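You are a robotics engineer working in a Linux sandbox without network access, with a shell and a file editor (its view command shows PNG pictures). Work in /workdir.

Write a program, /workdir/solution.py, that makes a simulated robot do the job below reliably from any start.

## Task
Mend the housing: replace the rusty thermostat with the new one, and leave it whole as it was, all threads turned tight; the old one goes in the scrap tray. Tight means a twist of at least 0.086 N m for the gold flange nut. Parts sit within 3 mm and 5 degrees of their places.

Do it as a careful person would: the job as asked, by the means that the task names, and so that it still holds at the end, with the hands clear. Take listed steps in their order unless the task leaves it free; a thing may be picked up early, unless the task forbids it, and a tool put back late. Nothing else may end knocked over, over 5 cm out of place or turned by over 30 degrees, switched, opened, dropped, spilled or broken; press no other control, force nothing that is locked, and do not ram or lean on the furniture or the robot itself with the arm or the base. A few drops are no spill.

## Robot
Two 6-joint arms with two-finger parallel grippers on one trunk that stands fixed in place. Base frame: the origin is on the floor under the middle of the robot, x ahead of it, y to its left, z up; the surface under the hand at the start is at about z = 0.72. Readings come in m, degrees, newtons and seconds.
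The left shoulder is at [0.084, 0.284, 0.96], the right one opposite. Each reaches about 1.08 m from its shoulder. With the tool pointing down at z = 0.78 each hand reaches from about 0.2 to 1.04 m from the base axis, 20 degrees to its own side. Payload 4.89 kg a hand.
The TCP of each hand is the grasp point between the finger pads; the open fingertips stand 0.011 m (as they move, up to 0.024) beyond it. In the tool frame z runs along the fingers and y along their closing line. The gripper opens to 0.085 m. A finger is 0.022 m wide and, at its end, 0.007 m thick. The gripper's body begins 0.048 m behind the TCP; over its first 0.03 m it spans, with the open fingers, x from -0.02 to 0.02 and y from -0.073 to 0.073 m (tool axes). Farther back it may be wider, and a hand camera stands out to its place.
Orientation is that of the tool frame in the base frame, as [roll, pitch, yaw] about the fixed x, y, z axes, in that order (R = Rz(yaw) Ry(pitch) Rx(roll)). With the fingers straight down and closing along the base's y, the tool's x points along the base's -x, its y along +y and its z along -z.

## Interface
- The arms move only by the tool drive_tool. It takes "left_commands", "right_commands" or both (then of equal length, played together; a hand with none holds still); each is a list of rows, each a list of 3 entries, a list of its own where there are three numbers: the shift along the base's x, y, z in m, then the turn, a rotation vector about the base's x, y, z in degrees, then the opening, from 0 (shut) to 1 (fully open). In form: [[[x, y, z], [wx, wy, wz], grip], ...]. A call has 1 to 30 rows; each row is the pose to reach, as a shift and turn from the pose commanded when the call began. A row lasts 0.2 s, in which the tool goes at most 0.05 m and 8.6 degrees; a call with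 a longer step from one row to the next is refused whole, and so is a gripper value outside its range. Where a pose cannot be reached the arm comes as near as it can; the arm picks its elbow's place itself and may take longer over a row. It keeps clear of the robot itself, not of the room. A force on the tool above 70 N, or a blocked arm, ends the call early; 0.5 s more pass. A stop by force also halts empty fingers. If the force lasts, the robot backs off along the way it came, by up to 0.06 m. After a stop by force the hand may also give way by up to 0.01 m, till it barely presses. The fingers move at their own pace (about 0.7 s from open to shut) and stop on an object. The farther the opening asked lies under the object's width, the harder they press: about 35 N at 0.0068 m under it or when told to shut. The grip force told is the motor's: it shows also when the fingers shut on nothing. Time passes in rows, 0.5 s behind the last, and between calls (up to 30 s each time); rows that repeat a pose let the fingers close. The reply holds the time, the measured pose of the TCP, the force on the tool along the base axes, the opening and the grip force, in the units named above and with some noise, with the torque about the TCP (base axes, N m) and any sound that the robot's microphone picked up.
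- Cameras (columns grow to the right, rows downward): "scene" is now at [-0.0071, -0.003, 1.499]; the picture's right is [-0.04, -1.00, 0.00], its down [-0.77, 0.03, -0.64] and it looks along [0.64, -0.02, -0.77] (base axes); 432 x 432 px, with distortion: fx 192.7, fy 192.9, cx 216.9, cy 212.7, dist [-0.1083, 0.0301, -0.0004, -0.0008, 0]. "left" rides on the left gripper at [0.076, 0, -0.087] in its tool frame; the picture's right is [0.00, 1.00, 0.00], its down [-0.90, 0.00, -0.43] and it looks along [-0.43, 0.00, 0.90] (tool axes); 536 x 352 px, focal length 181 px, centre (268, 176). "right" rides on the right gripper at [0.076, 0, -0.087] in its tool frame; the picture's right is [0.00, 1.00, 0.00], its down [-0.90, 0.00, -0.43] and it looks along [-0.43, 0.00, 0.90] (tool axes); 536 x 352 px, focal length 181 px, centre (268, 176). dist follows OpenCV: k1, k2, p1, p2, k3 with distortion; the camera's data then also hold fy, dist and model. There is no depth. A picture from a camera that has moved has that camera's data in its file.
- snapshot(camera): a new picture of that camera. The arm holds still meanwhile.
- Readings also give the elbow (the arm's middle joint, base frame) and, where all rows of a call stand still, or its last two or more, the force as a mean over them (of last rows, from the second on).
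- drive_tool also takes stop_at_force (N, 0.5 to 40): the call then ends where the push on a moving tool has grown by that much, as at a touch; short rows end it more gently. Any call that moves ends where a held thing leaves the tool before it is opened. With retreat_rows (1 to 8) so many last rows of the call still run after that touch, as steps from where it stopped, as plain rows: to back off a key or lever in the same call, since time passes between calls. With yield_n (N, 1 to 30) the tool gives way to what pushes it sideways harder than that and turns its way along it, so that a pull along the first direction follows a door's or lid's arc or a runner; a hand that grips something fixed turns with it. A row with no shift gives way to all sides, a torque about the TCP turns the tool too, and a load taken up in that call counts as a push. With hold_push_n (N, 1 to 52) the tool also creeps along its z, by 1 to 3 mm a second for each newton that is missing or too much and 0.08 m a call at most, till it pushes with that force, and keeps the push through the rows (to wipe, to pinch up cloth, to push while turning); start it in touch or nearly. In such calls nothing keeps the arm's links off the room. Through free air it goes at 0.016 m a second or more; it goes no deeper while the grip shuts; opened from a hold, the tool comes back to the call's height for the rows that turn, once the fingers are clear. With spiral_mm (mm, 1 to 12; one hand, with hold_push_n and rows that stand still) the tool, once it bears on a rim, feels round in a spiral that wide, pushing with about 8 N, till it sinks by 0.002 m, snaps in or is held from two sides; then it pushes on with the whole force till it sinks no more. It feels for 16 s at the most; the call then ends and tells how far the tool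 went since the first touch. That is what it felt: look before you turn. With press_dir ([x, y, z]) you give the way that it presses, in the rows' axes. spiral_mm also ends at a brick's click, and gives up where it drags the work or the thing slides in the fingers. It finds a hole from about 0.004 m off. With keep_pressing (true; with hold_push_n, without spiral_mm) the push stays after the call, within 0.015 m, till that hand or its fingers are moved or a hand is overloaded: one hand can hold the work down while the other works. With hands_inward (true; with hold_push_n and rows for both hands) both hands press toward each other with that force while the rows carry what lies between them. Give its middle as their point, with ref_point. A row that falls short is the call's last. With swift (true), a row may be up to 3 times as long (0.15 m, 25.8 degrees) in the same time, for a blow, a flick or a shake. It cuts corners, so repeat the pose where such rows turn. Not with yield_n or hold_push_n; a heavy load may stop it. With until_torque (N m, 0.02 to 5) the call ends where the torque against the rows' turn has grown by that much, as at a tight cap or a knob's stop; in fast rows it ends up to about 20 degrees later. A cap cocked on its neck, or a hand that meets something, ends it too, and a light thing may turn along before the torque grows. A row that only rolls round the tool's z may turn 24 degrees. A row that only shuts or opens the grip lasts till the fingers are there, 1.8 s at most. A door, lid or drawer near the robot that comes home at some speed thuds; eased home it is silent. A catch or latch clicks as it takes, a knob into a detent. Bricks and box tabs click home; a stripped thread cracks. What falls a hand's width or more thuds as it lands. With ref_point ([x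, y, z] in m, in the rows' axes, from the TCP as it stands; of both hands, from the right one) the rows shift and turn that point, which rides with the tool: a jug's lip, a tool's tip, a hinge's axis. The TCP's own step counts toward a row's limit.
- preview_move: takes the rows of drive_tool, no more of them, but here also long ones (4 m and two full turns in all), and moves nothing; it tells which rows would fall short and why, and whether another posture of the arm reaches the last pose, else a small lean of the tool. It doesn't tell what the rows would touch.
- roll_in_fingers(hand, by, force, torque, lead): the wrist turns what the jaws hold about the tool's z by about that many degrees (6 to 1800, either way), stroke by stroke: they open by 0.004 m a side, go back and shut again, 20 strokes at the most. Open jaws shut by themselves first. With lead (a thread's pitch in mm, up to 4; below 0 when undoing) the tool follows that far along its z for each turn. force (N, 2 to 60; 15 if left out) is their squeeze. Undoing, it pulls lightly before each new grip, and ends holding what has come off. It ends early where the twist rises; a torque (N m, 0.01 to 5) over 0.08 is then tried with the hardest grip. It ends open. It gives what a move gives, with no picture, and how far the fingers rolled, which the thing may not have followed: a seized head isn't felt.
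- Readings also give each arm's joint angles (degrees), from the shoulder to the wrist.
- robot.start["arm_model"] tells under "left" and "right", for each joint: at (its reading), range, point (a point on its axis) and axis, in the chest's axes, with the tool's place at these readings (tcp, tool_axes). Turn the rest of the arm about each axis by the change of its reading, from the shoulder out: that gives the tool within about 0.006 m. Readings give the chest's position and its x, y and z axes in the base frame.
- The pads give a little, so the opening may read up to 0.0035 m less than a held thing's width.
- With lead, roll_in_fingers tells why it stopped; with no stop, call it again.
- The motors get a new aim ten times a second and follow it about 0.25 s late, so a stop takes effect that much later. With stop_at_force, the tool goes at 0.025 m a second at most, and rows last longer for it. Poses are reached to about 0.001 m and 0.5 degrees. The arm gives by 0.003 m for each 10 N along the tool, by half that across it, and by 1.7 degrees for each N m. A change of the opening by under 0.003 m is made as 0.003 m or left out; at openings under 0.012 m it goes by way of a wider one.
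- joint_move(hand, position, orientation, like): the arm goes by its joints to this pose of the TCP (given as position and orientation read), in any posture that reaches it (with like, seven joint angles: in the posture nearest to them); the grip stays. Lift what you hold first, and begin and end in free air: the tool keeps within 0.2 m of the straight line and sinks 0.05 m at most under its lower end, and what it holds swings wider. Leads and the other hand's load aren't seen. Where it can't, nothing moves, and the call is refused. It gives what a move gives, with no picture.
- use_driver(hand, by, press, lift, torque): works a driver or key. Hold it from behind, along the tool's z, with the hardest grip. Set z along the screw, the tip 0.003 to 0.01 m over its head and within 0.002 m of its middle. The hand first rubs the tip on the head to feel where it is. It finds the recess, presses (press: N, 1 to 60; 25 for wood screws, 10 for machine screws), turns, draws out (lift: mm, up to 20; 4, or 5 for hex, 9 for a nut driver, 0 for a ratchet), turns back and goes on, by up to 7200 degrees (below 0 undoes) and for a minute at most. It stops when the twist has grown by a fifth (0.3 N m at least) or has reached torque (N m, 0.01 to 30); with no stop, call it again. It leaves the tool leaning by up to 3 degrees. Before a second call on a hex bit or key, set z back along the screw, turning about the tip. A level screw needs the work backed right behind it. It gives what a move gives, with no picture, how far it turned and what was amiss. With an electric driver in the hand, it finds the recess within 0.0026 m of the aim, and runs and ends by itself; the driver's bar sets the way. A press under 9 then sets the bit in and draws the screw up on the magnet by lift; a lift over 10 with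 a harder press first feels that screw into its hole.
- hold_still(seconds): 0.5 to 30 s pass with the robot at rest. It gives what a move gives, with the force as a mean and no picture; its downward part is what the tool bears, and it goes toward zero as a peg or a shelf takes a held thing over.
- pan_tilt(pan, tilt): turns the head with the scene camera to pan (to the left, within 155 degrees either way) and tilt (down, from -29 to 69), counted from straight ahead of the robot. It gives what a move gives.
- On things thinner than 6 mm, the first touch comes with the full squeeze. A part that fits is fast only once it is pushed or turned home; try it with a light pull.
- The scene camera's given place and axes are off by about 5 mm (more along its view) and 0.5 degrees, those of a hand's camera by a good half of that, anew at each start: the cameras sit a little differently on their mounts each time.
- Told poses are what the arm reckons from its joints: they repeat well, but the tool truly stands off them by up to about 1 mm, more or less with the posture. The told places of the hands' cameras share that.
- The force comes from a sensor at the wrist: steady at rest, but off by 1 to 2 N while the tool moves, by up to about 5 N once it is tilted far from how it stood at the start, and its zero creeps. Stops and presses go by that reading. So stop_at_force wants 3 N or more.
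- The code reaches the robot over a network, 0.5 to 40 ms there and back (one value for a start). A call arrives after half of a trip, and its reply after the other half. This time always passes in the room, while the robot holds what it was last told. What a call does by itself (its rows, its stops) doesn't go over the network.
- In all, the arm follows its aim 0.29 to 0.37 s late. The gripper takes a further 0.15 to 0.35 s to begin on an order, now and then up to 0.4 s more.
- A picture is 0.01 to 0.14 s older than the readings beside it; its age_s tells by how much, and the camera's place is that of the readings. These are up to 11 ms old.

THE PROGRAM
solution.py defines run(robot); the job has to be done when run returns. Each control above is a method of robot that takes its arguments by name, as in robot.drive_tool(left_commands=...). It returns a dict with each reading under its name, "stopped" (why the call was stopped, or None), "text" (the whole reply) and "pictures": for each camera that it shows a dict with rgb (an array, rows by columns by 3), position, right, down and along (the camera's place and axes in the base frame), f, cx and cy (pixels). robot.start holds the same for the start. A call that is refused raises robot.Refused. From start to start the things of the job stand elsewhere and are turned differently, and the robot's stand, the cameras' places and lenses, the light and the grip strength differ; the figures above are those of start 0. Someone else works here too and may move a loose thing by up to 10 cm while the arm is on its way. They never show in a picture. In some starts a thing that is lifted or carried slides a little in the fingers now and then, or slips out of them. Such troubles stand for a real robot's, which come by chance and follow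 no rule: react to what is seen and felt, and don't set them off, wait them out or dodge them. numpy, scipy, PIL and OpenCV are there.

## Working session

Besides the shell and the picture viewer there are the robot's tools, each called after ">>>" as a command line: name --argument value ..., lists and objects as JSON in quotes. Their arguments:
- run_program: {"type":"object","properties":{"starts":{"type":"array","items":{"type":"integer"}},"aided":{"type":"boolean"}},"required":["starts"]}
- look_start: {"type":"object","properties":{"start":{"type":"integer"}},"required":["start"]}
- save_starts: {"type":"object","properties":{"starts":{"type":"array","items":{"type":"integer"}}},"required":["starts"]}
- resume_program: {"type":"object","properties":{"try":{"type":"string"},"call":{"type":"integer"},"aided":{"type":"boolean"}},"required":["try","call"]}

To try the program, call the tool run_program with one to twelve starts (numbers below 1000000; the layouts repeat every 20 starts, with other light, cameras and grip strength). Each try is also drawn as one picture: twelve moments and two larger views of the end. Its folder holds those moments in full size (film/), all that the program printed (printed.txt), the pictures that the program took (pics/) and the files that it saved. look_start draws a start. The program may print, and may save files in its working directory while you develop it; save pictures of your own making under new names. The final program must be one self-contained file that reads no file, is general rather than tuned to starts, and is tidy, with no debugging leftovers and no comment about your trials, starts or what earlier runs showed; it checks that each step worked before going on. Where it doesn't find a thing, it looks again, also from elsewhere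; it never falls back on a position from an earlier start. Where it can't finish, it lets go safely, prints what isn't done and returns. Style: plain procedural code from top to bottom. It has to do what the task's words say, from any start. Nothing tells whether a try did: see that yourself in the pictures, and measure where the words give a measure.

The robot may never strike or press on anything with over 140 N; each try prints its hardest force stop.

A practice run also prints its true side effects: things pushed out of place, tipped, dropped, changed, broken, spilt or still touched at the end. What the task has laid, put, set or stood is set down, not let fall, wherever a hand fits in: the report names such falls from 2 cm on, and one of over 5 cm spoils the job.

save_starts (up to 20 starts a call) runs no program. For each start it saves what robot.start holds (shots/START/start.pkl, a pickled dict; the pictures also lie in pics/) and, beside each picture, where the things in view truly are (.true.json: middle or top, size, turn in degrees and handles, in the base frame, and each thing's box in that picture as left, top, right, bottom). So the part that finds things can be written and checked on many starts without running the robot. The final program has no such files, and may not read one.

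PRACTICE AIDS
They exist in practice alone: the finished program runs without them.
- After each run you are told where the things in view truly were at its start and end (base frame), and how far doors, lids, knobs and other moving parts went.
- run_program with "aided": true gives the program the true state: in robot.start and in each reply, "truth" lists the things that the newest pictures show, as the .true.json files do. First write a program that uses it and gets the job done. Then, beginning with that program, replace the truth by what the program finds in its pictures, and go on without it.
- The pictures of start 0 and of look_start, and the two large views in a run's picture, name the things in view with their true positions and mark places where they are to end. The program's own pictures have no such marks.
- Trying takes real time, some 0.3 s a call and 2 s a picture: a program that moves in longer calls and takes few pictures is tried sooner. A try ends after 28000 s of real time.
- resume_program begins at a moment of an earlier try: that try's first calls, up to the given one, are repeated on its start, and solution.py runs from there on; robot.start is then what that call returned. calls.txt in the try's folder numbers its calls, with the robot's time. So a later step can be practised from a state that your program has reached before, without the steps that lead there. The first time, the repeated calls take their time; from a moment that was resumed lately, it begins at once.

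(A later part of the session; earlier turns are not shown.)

View /workdir/runs/015_start39/film.png

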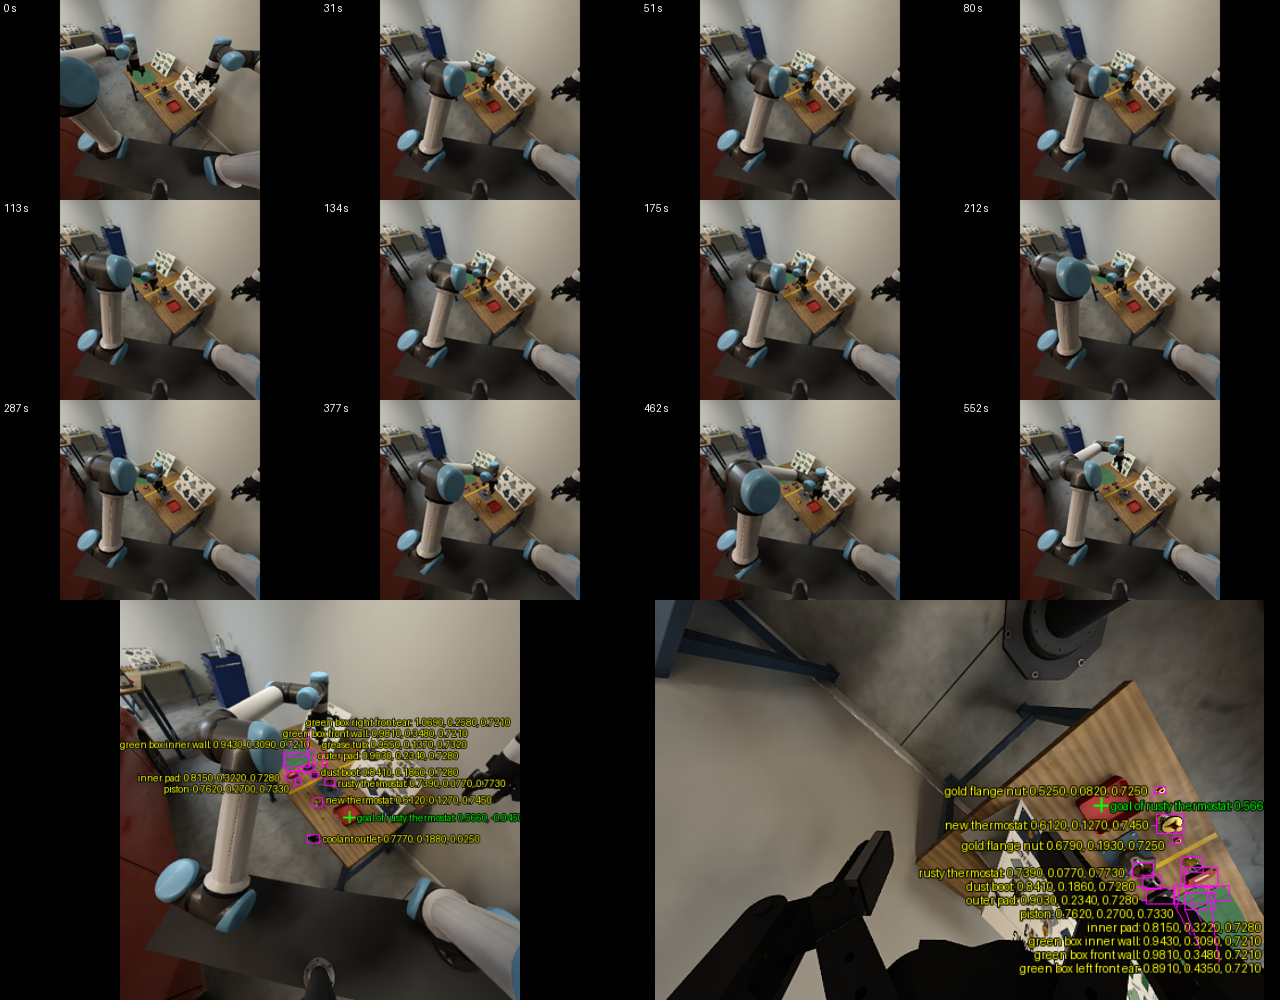

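```bash
cd /workdir && ls dev && cat dev/build.sh && wc -l dev/p*.py && cat dev/p1_head.py
```

```text
b1.py
build.sh
cases.py
common.py
drops.py
e1.py
e2.py
e3.py
e4.py
e5.py
e6.py
extra.py
f1.py
f2.py
f3.py
f4.py
f5.py
inhand.py
lib.py
m1.py
m2.py
mkresume.py
mont.py
old
old2
p1_head.py
p2_see.py
p3_move.py
p4_job.py
story.py
t1.py
t10.py
t11.py
t12.py
t13.py
t14.py
t2.py
t3.py
t4.py
t5.py
t6.py
t7.py
t8.py
t9.py
tail.py
vis0.py
#!/bin/bash
cd /workdir
cat dev/p1_head.py dev/p2_see.py dev/p3_move.py dev/p4_job.py > solution.py
if [ "$1" != final ]; then
  echo; [ -n "$2" ] && cat $2 >> solution.py
  echo 'TRACE = ["spot_housing", "spot_tray", "free_spot", "recognise", "locate", "sightings", "plan_pick", "stands_free", "check_hold", "sits_at", "touch_down"]' >> solution.py
  cat dev/tail.py >> solution.py
fi
python3 -c "import ast;ast.parse(open('solution.py').read())" && wc -l solution.py
  143 dev/p1_head.py
  391 dev/p2_see.py
  127 dev/p3_move.py
  705 dev/p4_job.py
 1366 total
"""Replace the rusty thermostat in the housing with the new one.

The left hand does the work and its camera finds everything. Lengths are in metres and
angles in degrees; the shapes of the parts are given in millimetres. A pose is a pair of a
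position and a rotation matrix, and a part's origin is the middle of its underside.
"""
import cv2
import numpy as np
from scipy.optimize import least_squares
from scipy.spatial.transform import Rotation

UP = np.array([0.0, 0.0, 1.0])
BENCH_HEIGHT = 0.72
FULL_OPENING = 0.085
FAST_ROLL = 23.99
WRIST_MIDDLE = -25.0
LEANS = np.arange(-40, 41, 10)
RIGHT_PARK = np.array([0.40, -0.42, 1.12])
TRAVEL_HEIGHT = 0.16
CARRY_HEIGHT = 0.098

STUD_OFFSET = 0.050
FLANGE_HEIGHT = 0.060
NUT_SEAT_HEIGHT = 0.074
THERMOSTAT_SEAT_HEIGHT = 0.028
PITCH = 0.00125
THREAD_LENGTH = 0.0072
NUT_RELEASE = 0.022
TIGHT = 0.14
NUTS = (("first nut", -1), ("second nut", 1))

state = {}


class Unfinished(Exception):
    """A step could not be done."""


class Astray(Exception):
    """A part has slipped from the fingers, or doesn't stand where and as it should."""


# ---------------------------------------------------------------- geometry and shapes

def spin(yaw):
    return Rotation.from_euler("z", yaw, degrees=True).as_matrix()


def turn(vector):
    return Rotation.from_rotvec(vector, degrees=True).as_matrix()


def heading(yaw):
    return spin(yaw)[:, 0]


def wrap(angle, period=360.0):
    return (angle + period / 2) % period - period / 2


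def yaw_of(rotation):
    return np.degrees(np.arctan2(rotation[1, 0] - rotation[0, 1], rotation[0, 0] + rotation[1, 1]))


def tilt_of(rotation):
    return np.degrees(np.arccos(np.clip(rotation[2, 2], -1, 1)))


def place(pose, points):
    return np.asarray(points) @ pose[1].T + pose[0]


def at_height(point, z):
    return np.array([point[0], point[1], z])


def gap(a, b):
    return float(np.hypot(a[0] - b[0], a[1] - b[1]))


def ring(radius, z, x=0.0, sides=32):
    a = (np.arange(sides) + 0.5) * 2 * np.pi / sides
    return np.c_[x + radius * np.cos(a), radius * np.sin(a), np.full(sides, z)] / 1000


def drum(radius, low, high, x=0.0, sides=32):
    return np.r_[ring(radius, low, x, sides), ring(radius, high, x, sides)]


def block(xs, ys, zs):
    return np.array([[x, y, z] for x in xs for y in ys for z in zs]) / 1000


# A layer is a colour that stands out, the convex pieces that have it, and those that hide it.
# A paint gives each convex piece or face of a part with its material.
OUTLET_PIECES = [drum(33.7, 0, 7), np.r_[drum(29, 0, 7), drum(4.5, 0, 7, -50), drum(4.5, 0, 7, 50)],
                 drum(10.8, 0, 14, -50), drum(10.8, 0, 14, 50), drum(15, 7, 54),
                 np.r_[drum(16.6, 54, 56), ring(15.7, 58)]]
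OUTLET = [("dark", OUTLET_PIECES, [])]
OUTLET_PAINT = [("grey", piece) for piece in OUTLET_PIECES]

COLLAR, HEXAGON, HOLE = drum(8.5, 0.5, 2, sides=24), drum(7.5, 2, 11, sides=6), ring(3.7, 11.1, sides=24)
NUT = [("gold", [COLLAR, HEXAGON], []), ("shade", [HOLE], [])]
NUT_PAINT = ([("speck", COLLAR), ("speck", HEXAGON[6:]), ("dark", HOLE), ("dark", ring(3.7, 0.5))]
             + [("speck", HEXAGON[[i, (i + 1) % 6, i + 6, (i + 1) % 6 + 6]]) for i in range(6)])

STRUT_TOP = 42
PIN, SPRING = drum(6.5, 31, 50.7), drum(14, 0, 28)
DISC, RIM = ring(23.8, 31, sides=48), drum(26.2, 29, 31, sides=48)
THERMOSTAT = [("light", [DISC], [PIN]), ("dark", [RIM], [PIN, SPRING]), ("copper", [PIN], [])]
NEW_PAINT = [("brass", PIN), ("brass", DISC), ("dark", RIM), ("steel", SPRING)]
OLD_PAINT = [("rust", PIN), ("rust", RIM), ("rust", SPRING)]

PLATE = block((-79.6, 79.6), (-54.7, 54.7), (5.7,))
TOWER = [drum(36, 0, 70), block((-63, 63), (-14, 14), (45, 88)), drum(19, 60, 120)]
ROUND_NUTS = [drum(r, 74 + low, 74 + high, x) for x in (-50, 50) for r, low, high in ((9, 0, 2), (7.4, 2, 11))]
HOUSING = [("cool", [PLATE], TOWER), ("gold", ROUND_NUTS, [drum(17, 70, 118)])]

# Points on top of what the hand has to keep clear of: the housing, the leaflet behind it, the tray.
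HOUSING_TOPS = np.concatenate([ring(36, 60), ring(28, 60), block((-14, 0, 14), (-40, -50, -62), (50,)),
                               ring(8, 48, 45) @ spin(-45), ring(8, 48, 60) @ spin(-45)]
                              + [ring(r, z, x) for x in (-50, 50) for r, z in ((12, 60), (4, 88))])
LEAFLET_TOPS = np.concatenate([block(range(-400, 401, 20), (-100 - back,), (min(2.6 * back, 265),))
                               for back in range(10, 300, 20)])
TRAY_TOPS = np.concatenate([block(range(-60, 61, 6), (56, 60), (30,)) @ spin(yaw) for yaw in (0, 90, 180, 270)])


def finger_reach(opening):
    """How far the fingertips stand beyond the TCP."""
    return np.interp(opening, [0.02, 0.04, 0.06, FULL_OPENING], [0.024, 0.0225, 0.019, 0.011])


def fingertips(opening):
    return block((-11, 11), (-500 * opening, 500 * opening), (-1000 * finger_reach(opening),))


def hand_balls(opening):
    """Balls (x, y, z, radius) that cover the fingers, their links, the camera and the wrist."""
    half, tip = 500 * opening, -1000 * finger_reach(opening)
    side = [(x, half + 4, tip + z, 5.5) for x in (-6, 6) for z in (5, 15, 25, 35)]
    side += [(0, half + 14, tip + 48, 17), (0, 6 + half / 2, 45, 21), (0, 42 + half / 4, 58, 22)]
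    body = [(-80, 0, 105, 32), (0, 0, 85, 42), (0, 0, 130, 45), (0, 0, 185, 55), (0, 0, 242, 70)]
    return np.r_[side, np.multiply(side, [1, -1, 1, 1]), body] / 1000
```

```bash
cd /workdir && cat dev/p2_see.py
```

```text
# ---------------------------------------------------------------- pictures

def wood_colour(rgb):
    """The bench's colour: the commonest warm colour in a picture that shows much of it."""
    pixels = cv2.blur(rgb.astype(np.float32), (3, 3))[:230:2, ::2].reshape(-1, 3) + 1
    pixels = pixels[(pixels[:, 1] > 35) & (pixels[:, 0] < 250)]
    tone = np.log(pixels[:, :2] / pixels[:, 1:])
    grey = np.percentile(tone.sum(1), 5)
    warm = (tone.sum(1) > max(grey + 0.3, 0.35)) & (tone[:, 0] > 0) & (tone[:, 0] < 0.85) & (tone[:, 1] > 0.1)
    if warm.sum() < 500:
        return None
    near = warm
    for _ in range(5):
        closer = warm & (np.abs(tone - np.median(tone[near], axis=0)).max(1) < 0.1)
        near = closer if closer.any() else near
    return np.median(pixels[near], axis=0)


def ramp(value, low, high):
    return np.clip((value - low) / (high - low), 0, 1).astype(np.float32)


def colour_maps(rgb):
    """Maps of how much each pixel looks like each material, with the wood as the reference."""
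    scaled = cv2.GaussianBlur(rgb.astype(np.float32), (0, 0), 0.6) / state["wood"].astype(np.float32)
    red, green, blue = np.moveaxis(scaled, 2, 0)
    redness = np.log((red + 0.06) / (green + 0.06))
    blueness = np.log((blue + 0.06) / (green + 0.06))
    woody = (np.abs(redness) < 0.15) & (np.abs(blueness) < 0.2) & (green > 0.25)
    level = float(np.median(green[woody])) if woody.sum() > 2000 else 1.0
    light = (red + green) / (2 * level)
    glare = ramp(rgb[..., :2].min(2).astype(float), 235, 250) * ramp(-blueness, -0.35, -0.2)
    gold = np.maximum(ramp((green - blue) / (green + 0.6 * level), 0.0, 0.35), glare)
    copper, tray = ramp(redness, 0.1, 0.5), ramp(redness, 0.45, 0.7)
    plate = ramp(blueness - redness, 0.45, 0.7) * ramp(light, 0.2, 0.35) * ramp(light, 2.0, 1.7)
    grey = np.maximum(ramp(blueness - redness, 0.1, 0.35) * ramp(light, 1.2, 0.7), ramp(light, 0.25, 0.12))
    rust = np.maximum(ramp(redness, 0.08, 0.25) * ramp(light, 1.1, 0.8), ramp(light, 0.4, 0.2))
    return {"tone": np.log(scaled + 0.15),
            "light": np.log(light + 0.15),
            "shade": -np.log(light + 0.15),
            "dark": 1 - ramp(light, 0.0, 1.0),
            "cool": (blue - red) / level,
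            "gold": gold,
            "copper": copper,
            "brass": np.maximum(gold, copper) * ramp(light, 0.2, 0.45) * (1 - tray),
            "rust": rust * ramp(redness, -0.2, 0.0) * (1 - tray),
            "grey": grey * (1 - plate),
            "steel": 1 - woody.astype(np.float32),
            "wood": woody.astype(np.float32),
            "plate": plate,
            "tray": tray}


def with_detail(view):
    """A view with two more maps: the edges' directions, and gold that is no part of a straight stripe."""
    tone = view["tone"]
    slope = cv2.Sobel(tone, -1, 1, 0, scale=1 / 8) + 1j * cv2.Sobel(tone, -1, 0, 1, scale=1 / 8)
    edge = (slope ** 2).mean(2) / ((np.abs(slope) ** 2).mean(2) + 0.04 ** 2)
    stripes = [average(tone, np.abs(kernel_axes(35, 1, yaw)[0]) < 0.6) for yaw in range(0, 180, 10)]
    speck = view["gold"] * ramp(np.abs(tone - np.array(stripes)).max(3).min(0), 0.06, 0.2)
    return dict(view, edge=np.dstack([edge.real, edge.imag]).astype(np.float32), speck=speck)


def finger_mask(shape, opening):
    """Where the gripper itself shows in its camera's picture."""
    inner = 1420 * opening / 2
    top = np.interp(opening, [0, 0.03, 0.05, 0.085], [193, 193, 195, 203])
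    side = np.array([[0, 296], [inner * 1.1 - 2, 296], [inner - 3, top + 20], [inner - 3, top], [inner + 24, top],
                     [inner + 42, top + 33], [inner + 85, top + 40], [270, top + 125], [270, 360], [0, 360]])
    mask = np.zeros(shape, np.uint8)
    for sign in (1, -1):
        cv2.fillPoly(mask, [np.round(side * [sign, 1] + [shape[1] / 2, 0]).astype(np.int32)], 1)
    return mask


def make_view(picture, opening):
    view = colour_maps(picture["rgb"])
    view.update(position=np.array(picture["position"], float), f=picture["f"],
                axes=np.array([picture["right"], picture["down"], picture["along"]], float),
                centre=np.array([picture["cx"], picture["cy"]]) - 0.5,
                clear=1 - finger_mask(picture["rgb"].shape[:2], opening).astype(np.float32))
    return view


def camera(view, mount=None):
    """The camera's place and axes, corrected for how it sits on its mount."""
    mount = state["mount"] if mount is None else mount
    return view["position"] + mount[:3] @ view["axes"] / 1000, turn(mount[3:]) @ view["axes"]


def project(view, points, mount=None):
    position, axes = camera(view, mount)
    local = (np.asarray(points) - position) @ axes.T
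    return view["centre"] + view["f"] * local[..., :2] / np.maximum(local[..., 2:], 0.005)


def sample(image, pixels):
    pixels = np.asarray(pixels, np.float32)
    grid = pixels.reshape(-1, pixels.shape[-2], 2)
    return cv2.remap(image, grid[..., 0], grid[..., 1], cv2.INTER_LINEAR).reshape(pixels.shape[:-1])


def plan_grid(centre, half, cell, z):
    steps = np.arange(-round(half / cell), round(half / cell) + 1) * cell
    x, y = np.meshgrid(centre[0] + steps, centre[1] + steps)
    return np.dstack([x, y, np.full_like(x, z)])


def plan(views, name, grid):
    """A colour map as seen from above on a level plane, averaged over the views that show it."""
    total, seen = np.zeros((2,) + grid.shape[:2], np.float32)
    for view in views:
        pixels = project(view, grid)
        clear = sample(view["clear"], pixels)
        total += clear * sample(view[name], pixels)
        seen += clear
    return total / np.maximum(seen, 1e-3)


def average(image, kernel):
    kernel = kernel.astype(np.float32)
    return cv2.filter2D(image, -1, kernel / kernel.sum(), borderType=cv2.BORDER_CONSTANT)


def kernel_axes(half, cell, yaw=0.0):
    local = plan_grid((0, 0), half, cell, 0) @ spin(yaw)
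    return local[..., 0], local[..., 1]


def annulus(cell, low, high):
    radius = np.hypot(*kernel_axes(high + cell, cell))
    return (radius >= low) & (radius <= high)


def patchiness(image, cell, size):
    """By how much a disc of this size outdoes its surroundings on both sides, in the direction where it does least."""
    around, sides = annulus(cell, 1.6 * size, 2.4 * size), []
    for yaw in range(0, 180, 15):
        sides.append(average(image, around & (np.abs(kernel_axes(2.4 * size + cell, cell, yaw)[0]) < 0.8 * size)))
    return average(image, annulus(cell, 0, size)) - np.max(sides, axis=0)


def distances(grid, point):
    return np.hypot(grid[..., 0] - point[0], grid[..., 1] - point[1])


def best_first(rated):
    return sorted(rated, key=lambda item: -item[0])


def peak(score, grid):
    index = np.unravel_index(np.argmax(score), score.shape)
    return float(score[index]), grid[index].copy()


# ---------------------------------------------------------------- fitting shapes to edges

def outline(view, pieces, hiding, pose):
    """Points on the visible outline of convex pieces, with outward normals in the picture."""
    every = pieces + hiding
    flat = [project(view, place(pose, piece)).astype(np.float32) for piece in every]
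    hulls = [cv2.convexHull(pixels, returnPoints=False)[:, 0] for pixels in flat]
    sides = []
    for pixels, hull in zip(flat, hulls):
        along = np.roll(pixels[hull], -1, 0) - pixels[hull]
        length = np.linalg.norm(along, axis=1) + 1e-6
        sides.append((pixels[hull], np.c_[along[:, 1], -along[:, 0]] / length[:, None], length))
    points, normals = [], []
    for i, piece in enumerate(pieces):
        _, normal, length = sides[i]
        ends = np.cumsum(length)
        stations = np.arange(0.75, min(ends[-1], 3000), 1.5)
        side = np.searchsorted(ends, stations)
        share = ((ends[side] - stations) / length[side])[:, None]
        point = piece[hulls[i][side]] * share + piece[np.roll(hulls[i], -1)[side]] * (1 - share)
        pixels = project(view, place(pose, point))
        keep = np.ones(len(point), bool)
        for j, (corner, outward, _) in enumerate(sides):
            if j != i:
                outside = (pixels @ outward.T - (corner * outward).sum(1)).max(1)
                keep &= outside > (0.1 if j < len(pieces) else 1.5)
        points.append(point[keep])
        normals.append(normal[side][keep])
    return np.concatenate(points), np.concatenate(normals)


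def find_edges(view, layer, pose, reach):
    """For the outline of a layer: the edge next to each point in the picture, and its weight."""
    colour, pieces, hiding = layer
    points, normals = outline(view, pieces, hiding, pose)
    if len(points):
        pixels = project(view, place(pose, points))
        keep = sample(view["clear"], pixels) > 0.99
        points, normals, pixels = points[keep], normals[keep], pixels[keep]
    if not len(points):
        return None
    steps = np.arange(-reach - 1, reach + 1.01, 0.25)
    profile = sample(view[colour], pixels[:, None] + steps[None, :, None] * normals[:, None])
    fall = profile[:, :-6] - profile[:, 6:]
    best = np.argmax(fall[:, 1:-1], axis=1) + 1
    before, top, after = (fall[np.arange(len(best)), best + k] for k in (-1, 0, 1))
    crest = (top >= before) & (top >= after)
    offset = steps[3:-3][best] + 0.25 * np.clip((after - before) / (2 * (2 * top - before - after) + 1e-6), -1, 1)
    return points, normals, pixels + offset[:, None] * normals, crest * ramp(top, 0.04, 0.2)


def nudged(pose, change):
    return pose[0] + change[:3] / 1000, turn(change[3:6]) @ pose[1]


def refine(views, layers, pose, freedom, reaches=(4, 2.5, 1.5, 1.5), calibrate=False):
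    """Fit a shape to the edges in the views.

    freedom tells how far the pose may be off along x, y, z (mm) and about them (degrees).
    Returns the pose and the share of the outline that then lies on an edge.
    """
    spread = np.r_[freedom, [3, 3, 3, 0.3, 0.3, 0.3] if calibrate else []]
    free = spread > 0
    values, support = np.zeros(len(spread)), 0.0
    for reach in reaches:
        edges = [(view, find_edges(view, layer, nudged(pose, values), reach)) for view in views for layer in layers]
        edges = [(view, found) for view, found in edges if found is not None]
        if not edges:
            return pose, 0.0
        weight = np.concatenate([found[3] for _, found in edges])

        def misses(unknown):
            values[free] = unknown
            moved, mount = nudged(pose, values), values[6:] if calibrate else None
            return np.concatenate([((project(view, place(moved, points), mount) - edge) * normals).sum(1)
                                   for view, (points, normals, edge, _) in edges])

        def residuals(unknown):
            scale = reach / 4
            miss = misses(unknown)
            return np.r_[np.sqrt(weight * np.log1p((miss / scale) ** 2)) * np.sign(miss) * scale,
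                         unknown / spread[free]]

        solution = least_squares(residuals, values[free], x_scale=spread[free], max_nfev=12).x
        support = float(np.mean((np.abs(misses(solution)) < 0.8) * weight))
        if calibrate:
            state["mount"] = values[6:].copy()
    return nudged(pose, values), support


def painted(view, paint, pose):
    """A small drawing of a painted part, piece by piece, and the map from the view's pixels to it."""
    flat = [project(view, place(pose, piece)) for _, piece in paint]
    low, high = np.concatenate(flat).min(0), np.concatenate(flat).max(0)
    zoom = 52 / max(high - low)
    shift = 36 - zoom * (low + high) / 2
    away = np.array([piece.mean(0) for _, piece in paint]) - (view["position"] - pose[0]) @ pose[1]
    drawing = np.zeros((72, 72), np.uint8)
    for i in np.lexsort((-np.linalg.norm(away, axis=1), -np.abs(away[:, 2]).round(6))):
        hull = cv2.convexHull(np.round((flat[i] * zoom + shift) * 16).astype(np.int32))
        cv2.fillConvexPoly(drawing, hull, int(i) + 1, shift=4)
    return drawing, np.c_[np.eye(2) * zoom, shift]


def likeness(views, paint, pose):
    """How well the views show a part at a pose: by its materials against what is round it, and by its edges."""
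    materials, sums = {material for material, _ in paint}, np.zeros(4)
    for view in views:
        drawing, matrix = painted(view, paint, pose)
        patch = {key: cv2.warpAffine(view[key], matrix, drawing.shape) for key in materials | {"clear", "edge"}}
        clear, weight = patch["clear"], 0.3 + 0.7 * patch["clear"]
        band = clear * (drawing == 0) * (cv2.dilate(drawing, np.ones((11, 11), np.uint8)) > 0)
        contrast = {key: clear * (patch[key] - (band * patch[key]).sum() / (band.sum() + 1)) for key in materials}
        slope = (cv2.Sobel(drawing, cv2.CV_32F, 1, 0) + 1j * cv2.Sobel(drawing, cv2.CV_32F, 0, 1)) ** 2
        slope /= np.abs(slope) + 1
        sums += (sum(contrast[material][drawing == i + 1].sum() for i, (material, _) in enumerate(paint)),
                 weight[drawing > 0].sum(),
                 (clear * (slope.real * patch["edge"][..., 0] + slope.imag * patch["edge"][..., 1])).sum(),
                 (weight * np.abs(slope)).sum())
    return sums[0] / sums[1] + 1.5 * sums[2] / (sums[3] + 1)


def climb(rate, pose, size, scales):
    """Shift and turn a pose in steps for as long as its rating grows. Returns the rating and the pose."""
    best = rate(pose)
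    for scale in scales:
        for _ in range(4):
            before = best
            for step in np.r_[np.eye(6), -np.eye(6)] * scale:
                trial = nudged(pose, step * np.repeat([1000 * size, 60], 3))
                score = rate(trial)
                if score > best:
                    best, pose = score, trial
            if best == before:
                break
    return best, pose


# ---------------------------------------------------------------- finding things

def spot_housing(views, around):
    """The blue base plate: a rectangle of its size with bare wood all round."""
    cell = 0.003
    grid = plan_grid(around, 0.5, cell, state["bench"] + 0.004)
    plate, wood = plan(views, "plate", grid), plan(views, "wood", grid)
    best = (0.0, None)
    for yaw in range(0, 180, 4):
        x, y = kernel_axes(0.12, cell, yaw)
        outside = np.maximum(np.abs(x) - 0.080, np.abs(y) - 0.055)
        inner, outer = (outside < -0.001) & (outside > -0.016), (outside > 0.001) & (outside < 0.014)
        score, position = peak(average(plate, inner) * average(wood, outer), grid)
        if score > best[0]:
            best = (score, (at_height(position, state["bench"]), spin(yaw)))
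    return best


def spot_tray(views, around):
    """The red square of the scrap tray."""
    cell = 0.003
    grid = plan_grid(around, 0.5, cell, state["bench"] + 0.022)
    red = plan(views, "tray", grid)
    best = (0.0, None)
    for yaw in range(0, 90, 5):
        x, y = kernel_axes(0.12, cell, yaw)
        outside = np.maximum(np.abs(x), np.abs(y)) - 0.060
        score, position = peak(average(red, outside < 0) - average(red, (outside > 0.004) & (outside < 0.02)), grid)
        if score > best[0]:
            best = (score, (at_height(position, state["bench"]), spin(yaw)))
    return best


def covered(view, pieces, pose):
    """Which pixels fall on the picture of these convex pieces."""
    mask = np.zeros(view["clear"].shape, np.uint8)
    for piece in pieces:
        hull = cv2.convexHull(np.clip(project(view, place(pose, piece)), -2000, 2000).astype(np.float32))
        cv2.fillConvexPoly(mask, np.round(hull * 16).astype(np.int32), 1, shift=4)
    return cv2.dilate(mask, np.ones((3, 3), np.uint8)).astype(np.float32)


def with_struts(views, pose):
    """A thermostat's pose turned so that its x runs along one of the three struts."""
    yaws = np.arange(0, 360, 2.0)
    radii = np.linspace(9, 18, 10)
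    ridge = np.c_[radii, np.zeros(10), np.interp(radii, [6.5, 20], [STRUT_TOP, 31])] / 1000
    points = np.array([ridge @ spin(yaw).T for yaw in yaws])
    score = np.zeros(len(yaws))
    for view in views:
        pixels = project(view, place(pose, points))
        light = sample(view["light"], pixels)
        clear = sample(view["clear"] * (1 - covered(view, [PIN], pose)), pixels)
        before, after = light - np.roll(light, 8, 0), light - np.roll(light, -8, 0)
        clear = clear * np.roll(clear, 8, 0) * np.roll(clear, -8, 0)
        score += np.sqrt(np.abs((clear * (before + after)).mean(1)) + 0.01) * np.sqrt(
            (clear * np.minimum(np.abs(before), np.abs(after))).mean(1))
    score = score.reshape(3, -1).sum(0)
    score = sum(np.roll(score, k) for k in range(-3, 4)) + sum(np.roll(score, k) for k in range(-1, 2))
    return pose[0], pose[1] @ spin(yaws[np.argmax(score)])


def score_nut(views, grid, cell):
    body = grid + 0.007 * UP
    brass = plan(views, "gold", body) * (1 - plan(views, "copper", body))
    around = average(brass, annulus(cell, 0.012, 0.02))
    ring_shape = average(brass, annulus(cell, 0.004, 0.008)) - around - np.maximum(around - 0.25, 0)
    hole = average(plan(views, "dark", grid + 0.010 * UP), annulus(cell, 0, 0.0025))
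    return [(np.maximum(ring_shape, 0) * (0.5 + hole), yaw) for yaw in (0, 20, 40)]


def score_thermostat(views, grid, cell):
    disc = grid + 0.031 * UP
    brass = plan(views, "gold", disc) * (1 - plan(views, "copper", disc))
    face = average(brass, annulus(cell, 0.012, 0.022)) - average(brass, annulus(cell, 0.028, 0.036))
    rim = average(plan(views, "dark", disc), annulus(cell, 0.0235, 0.027))
    pin = average(plan(views, "copper", grid + 0.049 * UP), annulus(cell, 0, 0.005))
    return [(1.5 * np.maximum(face, 0) * (0.3 + rim) * (0.3 + pin), 0)]


def score_outlet(views, grid, cell):
    dark = plan(views, "dark", grid + 0.007 * UP) * (1 - plan(views, "tray", grid + 0.007 * UP))
    mouth = average(plan(views, "dark", grid + 0.058 * UP), annulus(cell, 0, 0.014))
    scores = []
    for yaw in range(0, 180, 5):
        x, y = kernel_axes(0.08, cell, yaw)
        outside = np.minimum(np.hypot(x, y) - 0.034, np.hypot(np.maximum(np.abs(x) - 0.05, 0), y) - 0.011)
        edge = average(dark, (outside < 0) & (outside > -0.01)) - average(dark, (outside > 0.003) & (outside < 0.013))
        scores.append((2 * np.maximum(edge, 0) * mouth, yaw))
    return scores


def bare_distance(views, grid, cell):
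    """For each point of the bench: how far it is to anything that isn't bare wood."""
    wood = np.max([average(plan([view], "wood", grid), np.ones((3, 3))) for view in views], axis=0)
    return cv2.distanceTransform(np.pad(wood > 0.55, 1).astype(np.uint8), cv2.DIST_L2, 5)[1:-1, 1:-1] * cell
```

```bash
cd /workdir && cat dev/p3_move.py
```

```text
# ---------------------------------------------------------------- moving the hand

def hand(side="left"):
    """A hand's measured pose; its rotation is none with the fingers down and the camera behind."""
    reply = state["reply"]
    tool = Rotation.from_euler("xyz", reply[side + "_orientation"], degrees=True).as_matrix()
    return np.array(reply[side + "_position"], float), tool @ np.diag([-1.0, 1.0, -1.0])


def width():
    return state["reply"]["left_grip_width"]


def wrist_yaw(rotation):
    return WRIST_MIDDLE + wrap(yaw_of(rotation) - WRIST_MIDDLE)


def drive(rows, **options):
    """Play rows of (position, rotation, opening). Returns why the robot stopped early, if it did."""
    for first in range(0, len(rows), 30):
        position, rotation, _ = state["aim"]
        batch = rows[first:first + 30]
        commands = [[(row[0] - position).tolist(), Rotation.from_matrix(row[1] @ rotation.T).as_rotvec(degrees=True).tolist(),
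                     float(np.clip(row[2] / FULL_OPENING, 0, 1))] for row in batch]
        state["reply"] = state["robot"].drive_tool(left_commands=commands, **options)
        stopped = state["reply"]["stopped"]
        state["aim"] = batch[-1]
        if stopped and "stop_at_force" in options and gap(hand()[0], batch[-1][0]) < 0.002:
            state["aim"] = (at_height(batch[-1][0], hand()[0][2]),) + batch[-1][1:]
        elif stopped:
            state["aim"] = hand() + batch[-1][2:]
        if state["held"] and (width() < 0.001 or "left the tool" in (stopped or "")):
            state["places"][state["held"]], state["held"] = held_pose(), None
            raise Astray
        if stopped:
            return stopped
    return None


def rows_to(start, position=None, rotation=None, opening=None, step=0.04, roll=FAST_ROLL):
    """Rows from a row on: the fingers move first, then the wrist rolls, then the hand goes straight."""
    position = start[0] if position is None else np.asarray(position, float)
    rotation = start[1] if rotation is None else rotation
    opening = start[2] if opening is None else opening
    rows = [(start[0], start[1], opening)] if opening != start[2] else []
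    yaws = wrist_yaw(start[1]), wrist_yaw(rotation)
    leans = start[1] @ spin(-yaws[0]), rotation @ spin(-yaws[1])
    if abs(yaws[1] - yaws[0]) > 1:
        count = int(np.ceil(abs(yaws[1] - yaws[0]) / roll))
        rows += [(start[0], leans[0] @ spin(yaw), opening) for yaw in np.linspace(*yaws, count + 1)[1:]]
    tipping = Rotation.from_matrix(leans[1] @ leans[0].T).as_rotvec(degrees=True)
    count = int(np.ceil(max(np.linalg.norm(position - start[0]) / step, np.linalg.norm(tipping) / 7.5) - 1e-6))
    for share in np.linspace(0, 1, max(count, 0 if rows else 1) + 1)[1:]:
        rows.append((start[0] + share * (position - start[0]), turn(share * tipping) @ leans[0] @ spin(yaws[1]), opening))
    return rows


def move(position=None, rotation=None, opening=None, step=0.04, roll=FAST_ROLL, wait=0, **options):
    rows = rows_to(state["aim"], position, rotation, opening, step, roll)
    return drive(rows + rows[-1:] * wait, **options)


def settle():
    """In free air: go on to the pose that was asked for, if the hand is farther off than its play."""
    position, rotation, opening = state["aim"]
    for _ in range(3):
        now = hand()
        if np.linalg.norm(now[0] - position) < 0.0011 and Rotation.from_matrix(now[1].T @ rotation).magnitude() < 0.011:
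            return
        state["aim"] = (now[0] + 0.25 * np.clip(position - now[0], -0.001, 0.001), now[1], opening)
        move(position, rotation)
    if np.linalg.norm(hand()[0] - position) > 0.006:
        raise Unfinished(f"the hand could not get to {np.round(position, 3)}")


def travel(position, rotation, height=None, opening=None, via=()):
    """Rise to a safe height, go across, and come down ready to stop at a touch."""
    start, step = state["aim"], 0.02 if state["held"] else 0.04
    height = state["bench"] + TRAVEL_HEIGHT if height is None else height
    rows = rows_to(start, at_height(start[0], height), step=step) if start[0][2] < height - 0.002 else [start]
    for point in list(via) + [position]:
        rows += rows_to(rows[-1], at_height(point, max(height, position[2])), rotation, opening, step)
    if drive(rows):
        raise Unfinished("the hand met something on its way")
    settle()
    if position[2] < height - 0.001 and lower(position[2], 8.0):
        move(hand()[0] + 0.01 * UP)


def lower(z, force=4.0):
    """Go straight down to a height, or till the hand touches. Returns whether it touched."""
    return bool(move(at_height(state["aim"][0], z), step=0.004, stop_at_force=force))


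def held_pose():
    return place(hand(), state["hold"][0]), hand()[1] @ state["hold"][1]


def hand_for(pose):
    """The hand's pose that brings the held part to a pose."""
    rotation = pose[1] @ state["hold"][1].T
    return pose[0] - rotation @ state["hold"][0], rotation


def let_go(opening):
    state["places"][state["held"]], state["held"] = held_pose(), None
    move(opening=opening)


def look():
    picture = state["robot"].snapshot(camera="left")["pictures"]["left"]
    if state["wood"] is None:
        state["wood"] = wood_colour(picture["rgb"])
    return None if state["wood"] is None else make_view(picture, width())


def look_from(position, yaw, height=None):
    travel(position, spin(yaw), height)
    return look()


def park_right_hand():
    shift = RIGHT_PARK - hand("right")[0]
    shares = np.linspace(0, 1, int(np.linalg.norm(shift) / 0.04) + 2)[1:31]
    state["reply"] = state["robot"].drive_tool(right_commands=[[(shift * s).tolist(), [0, 0, 0], 1] for s in shares])
```

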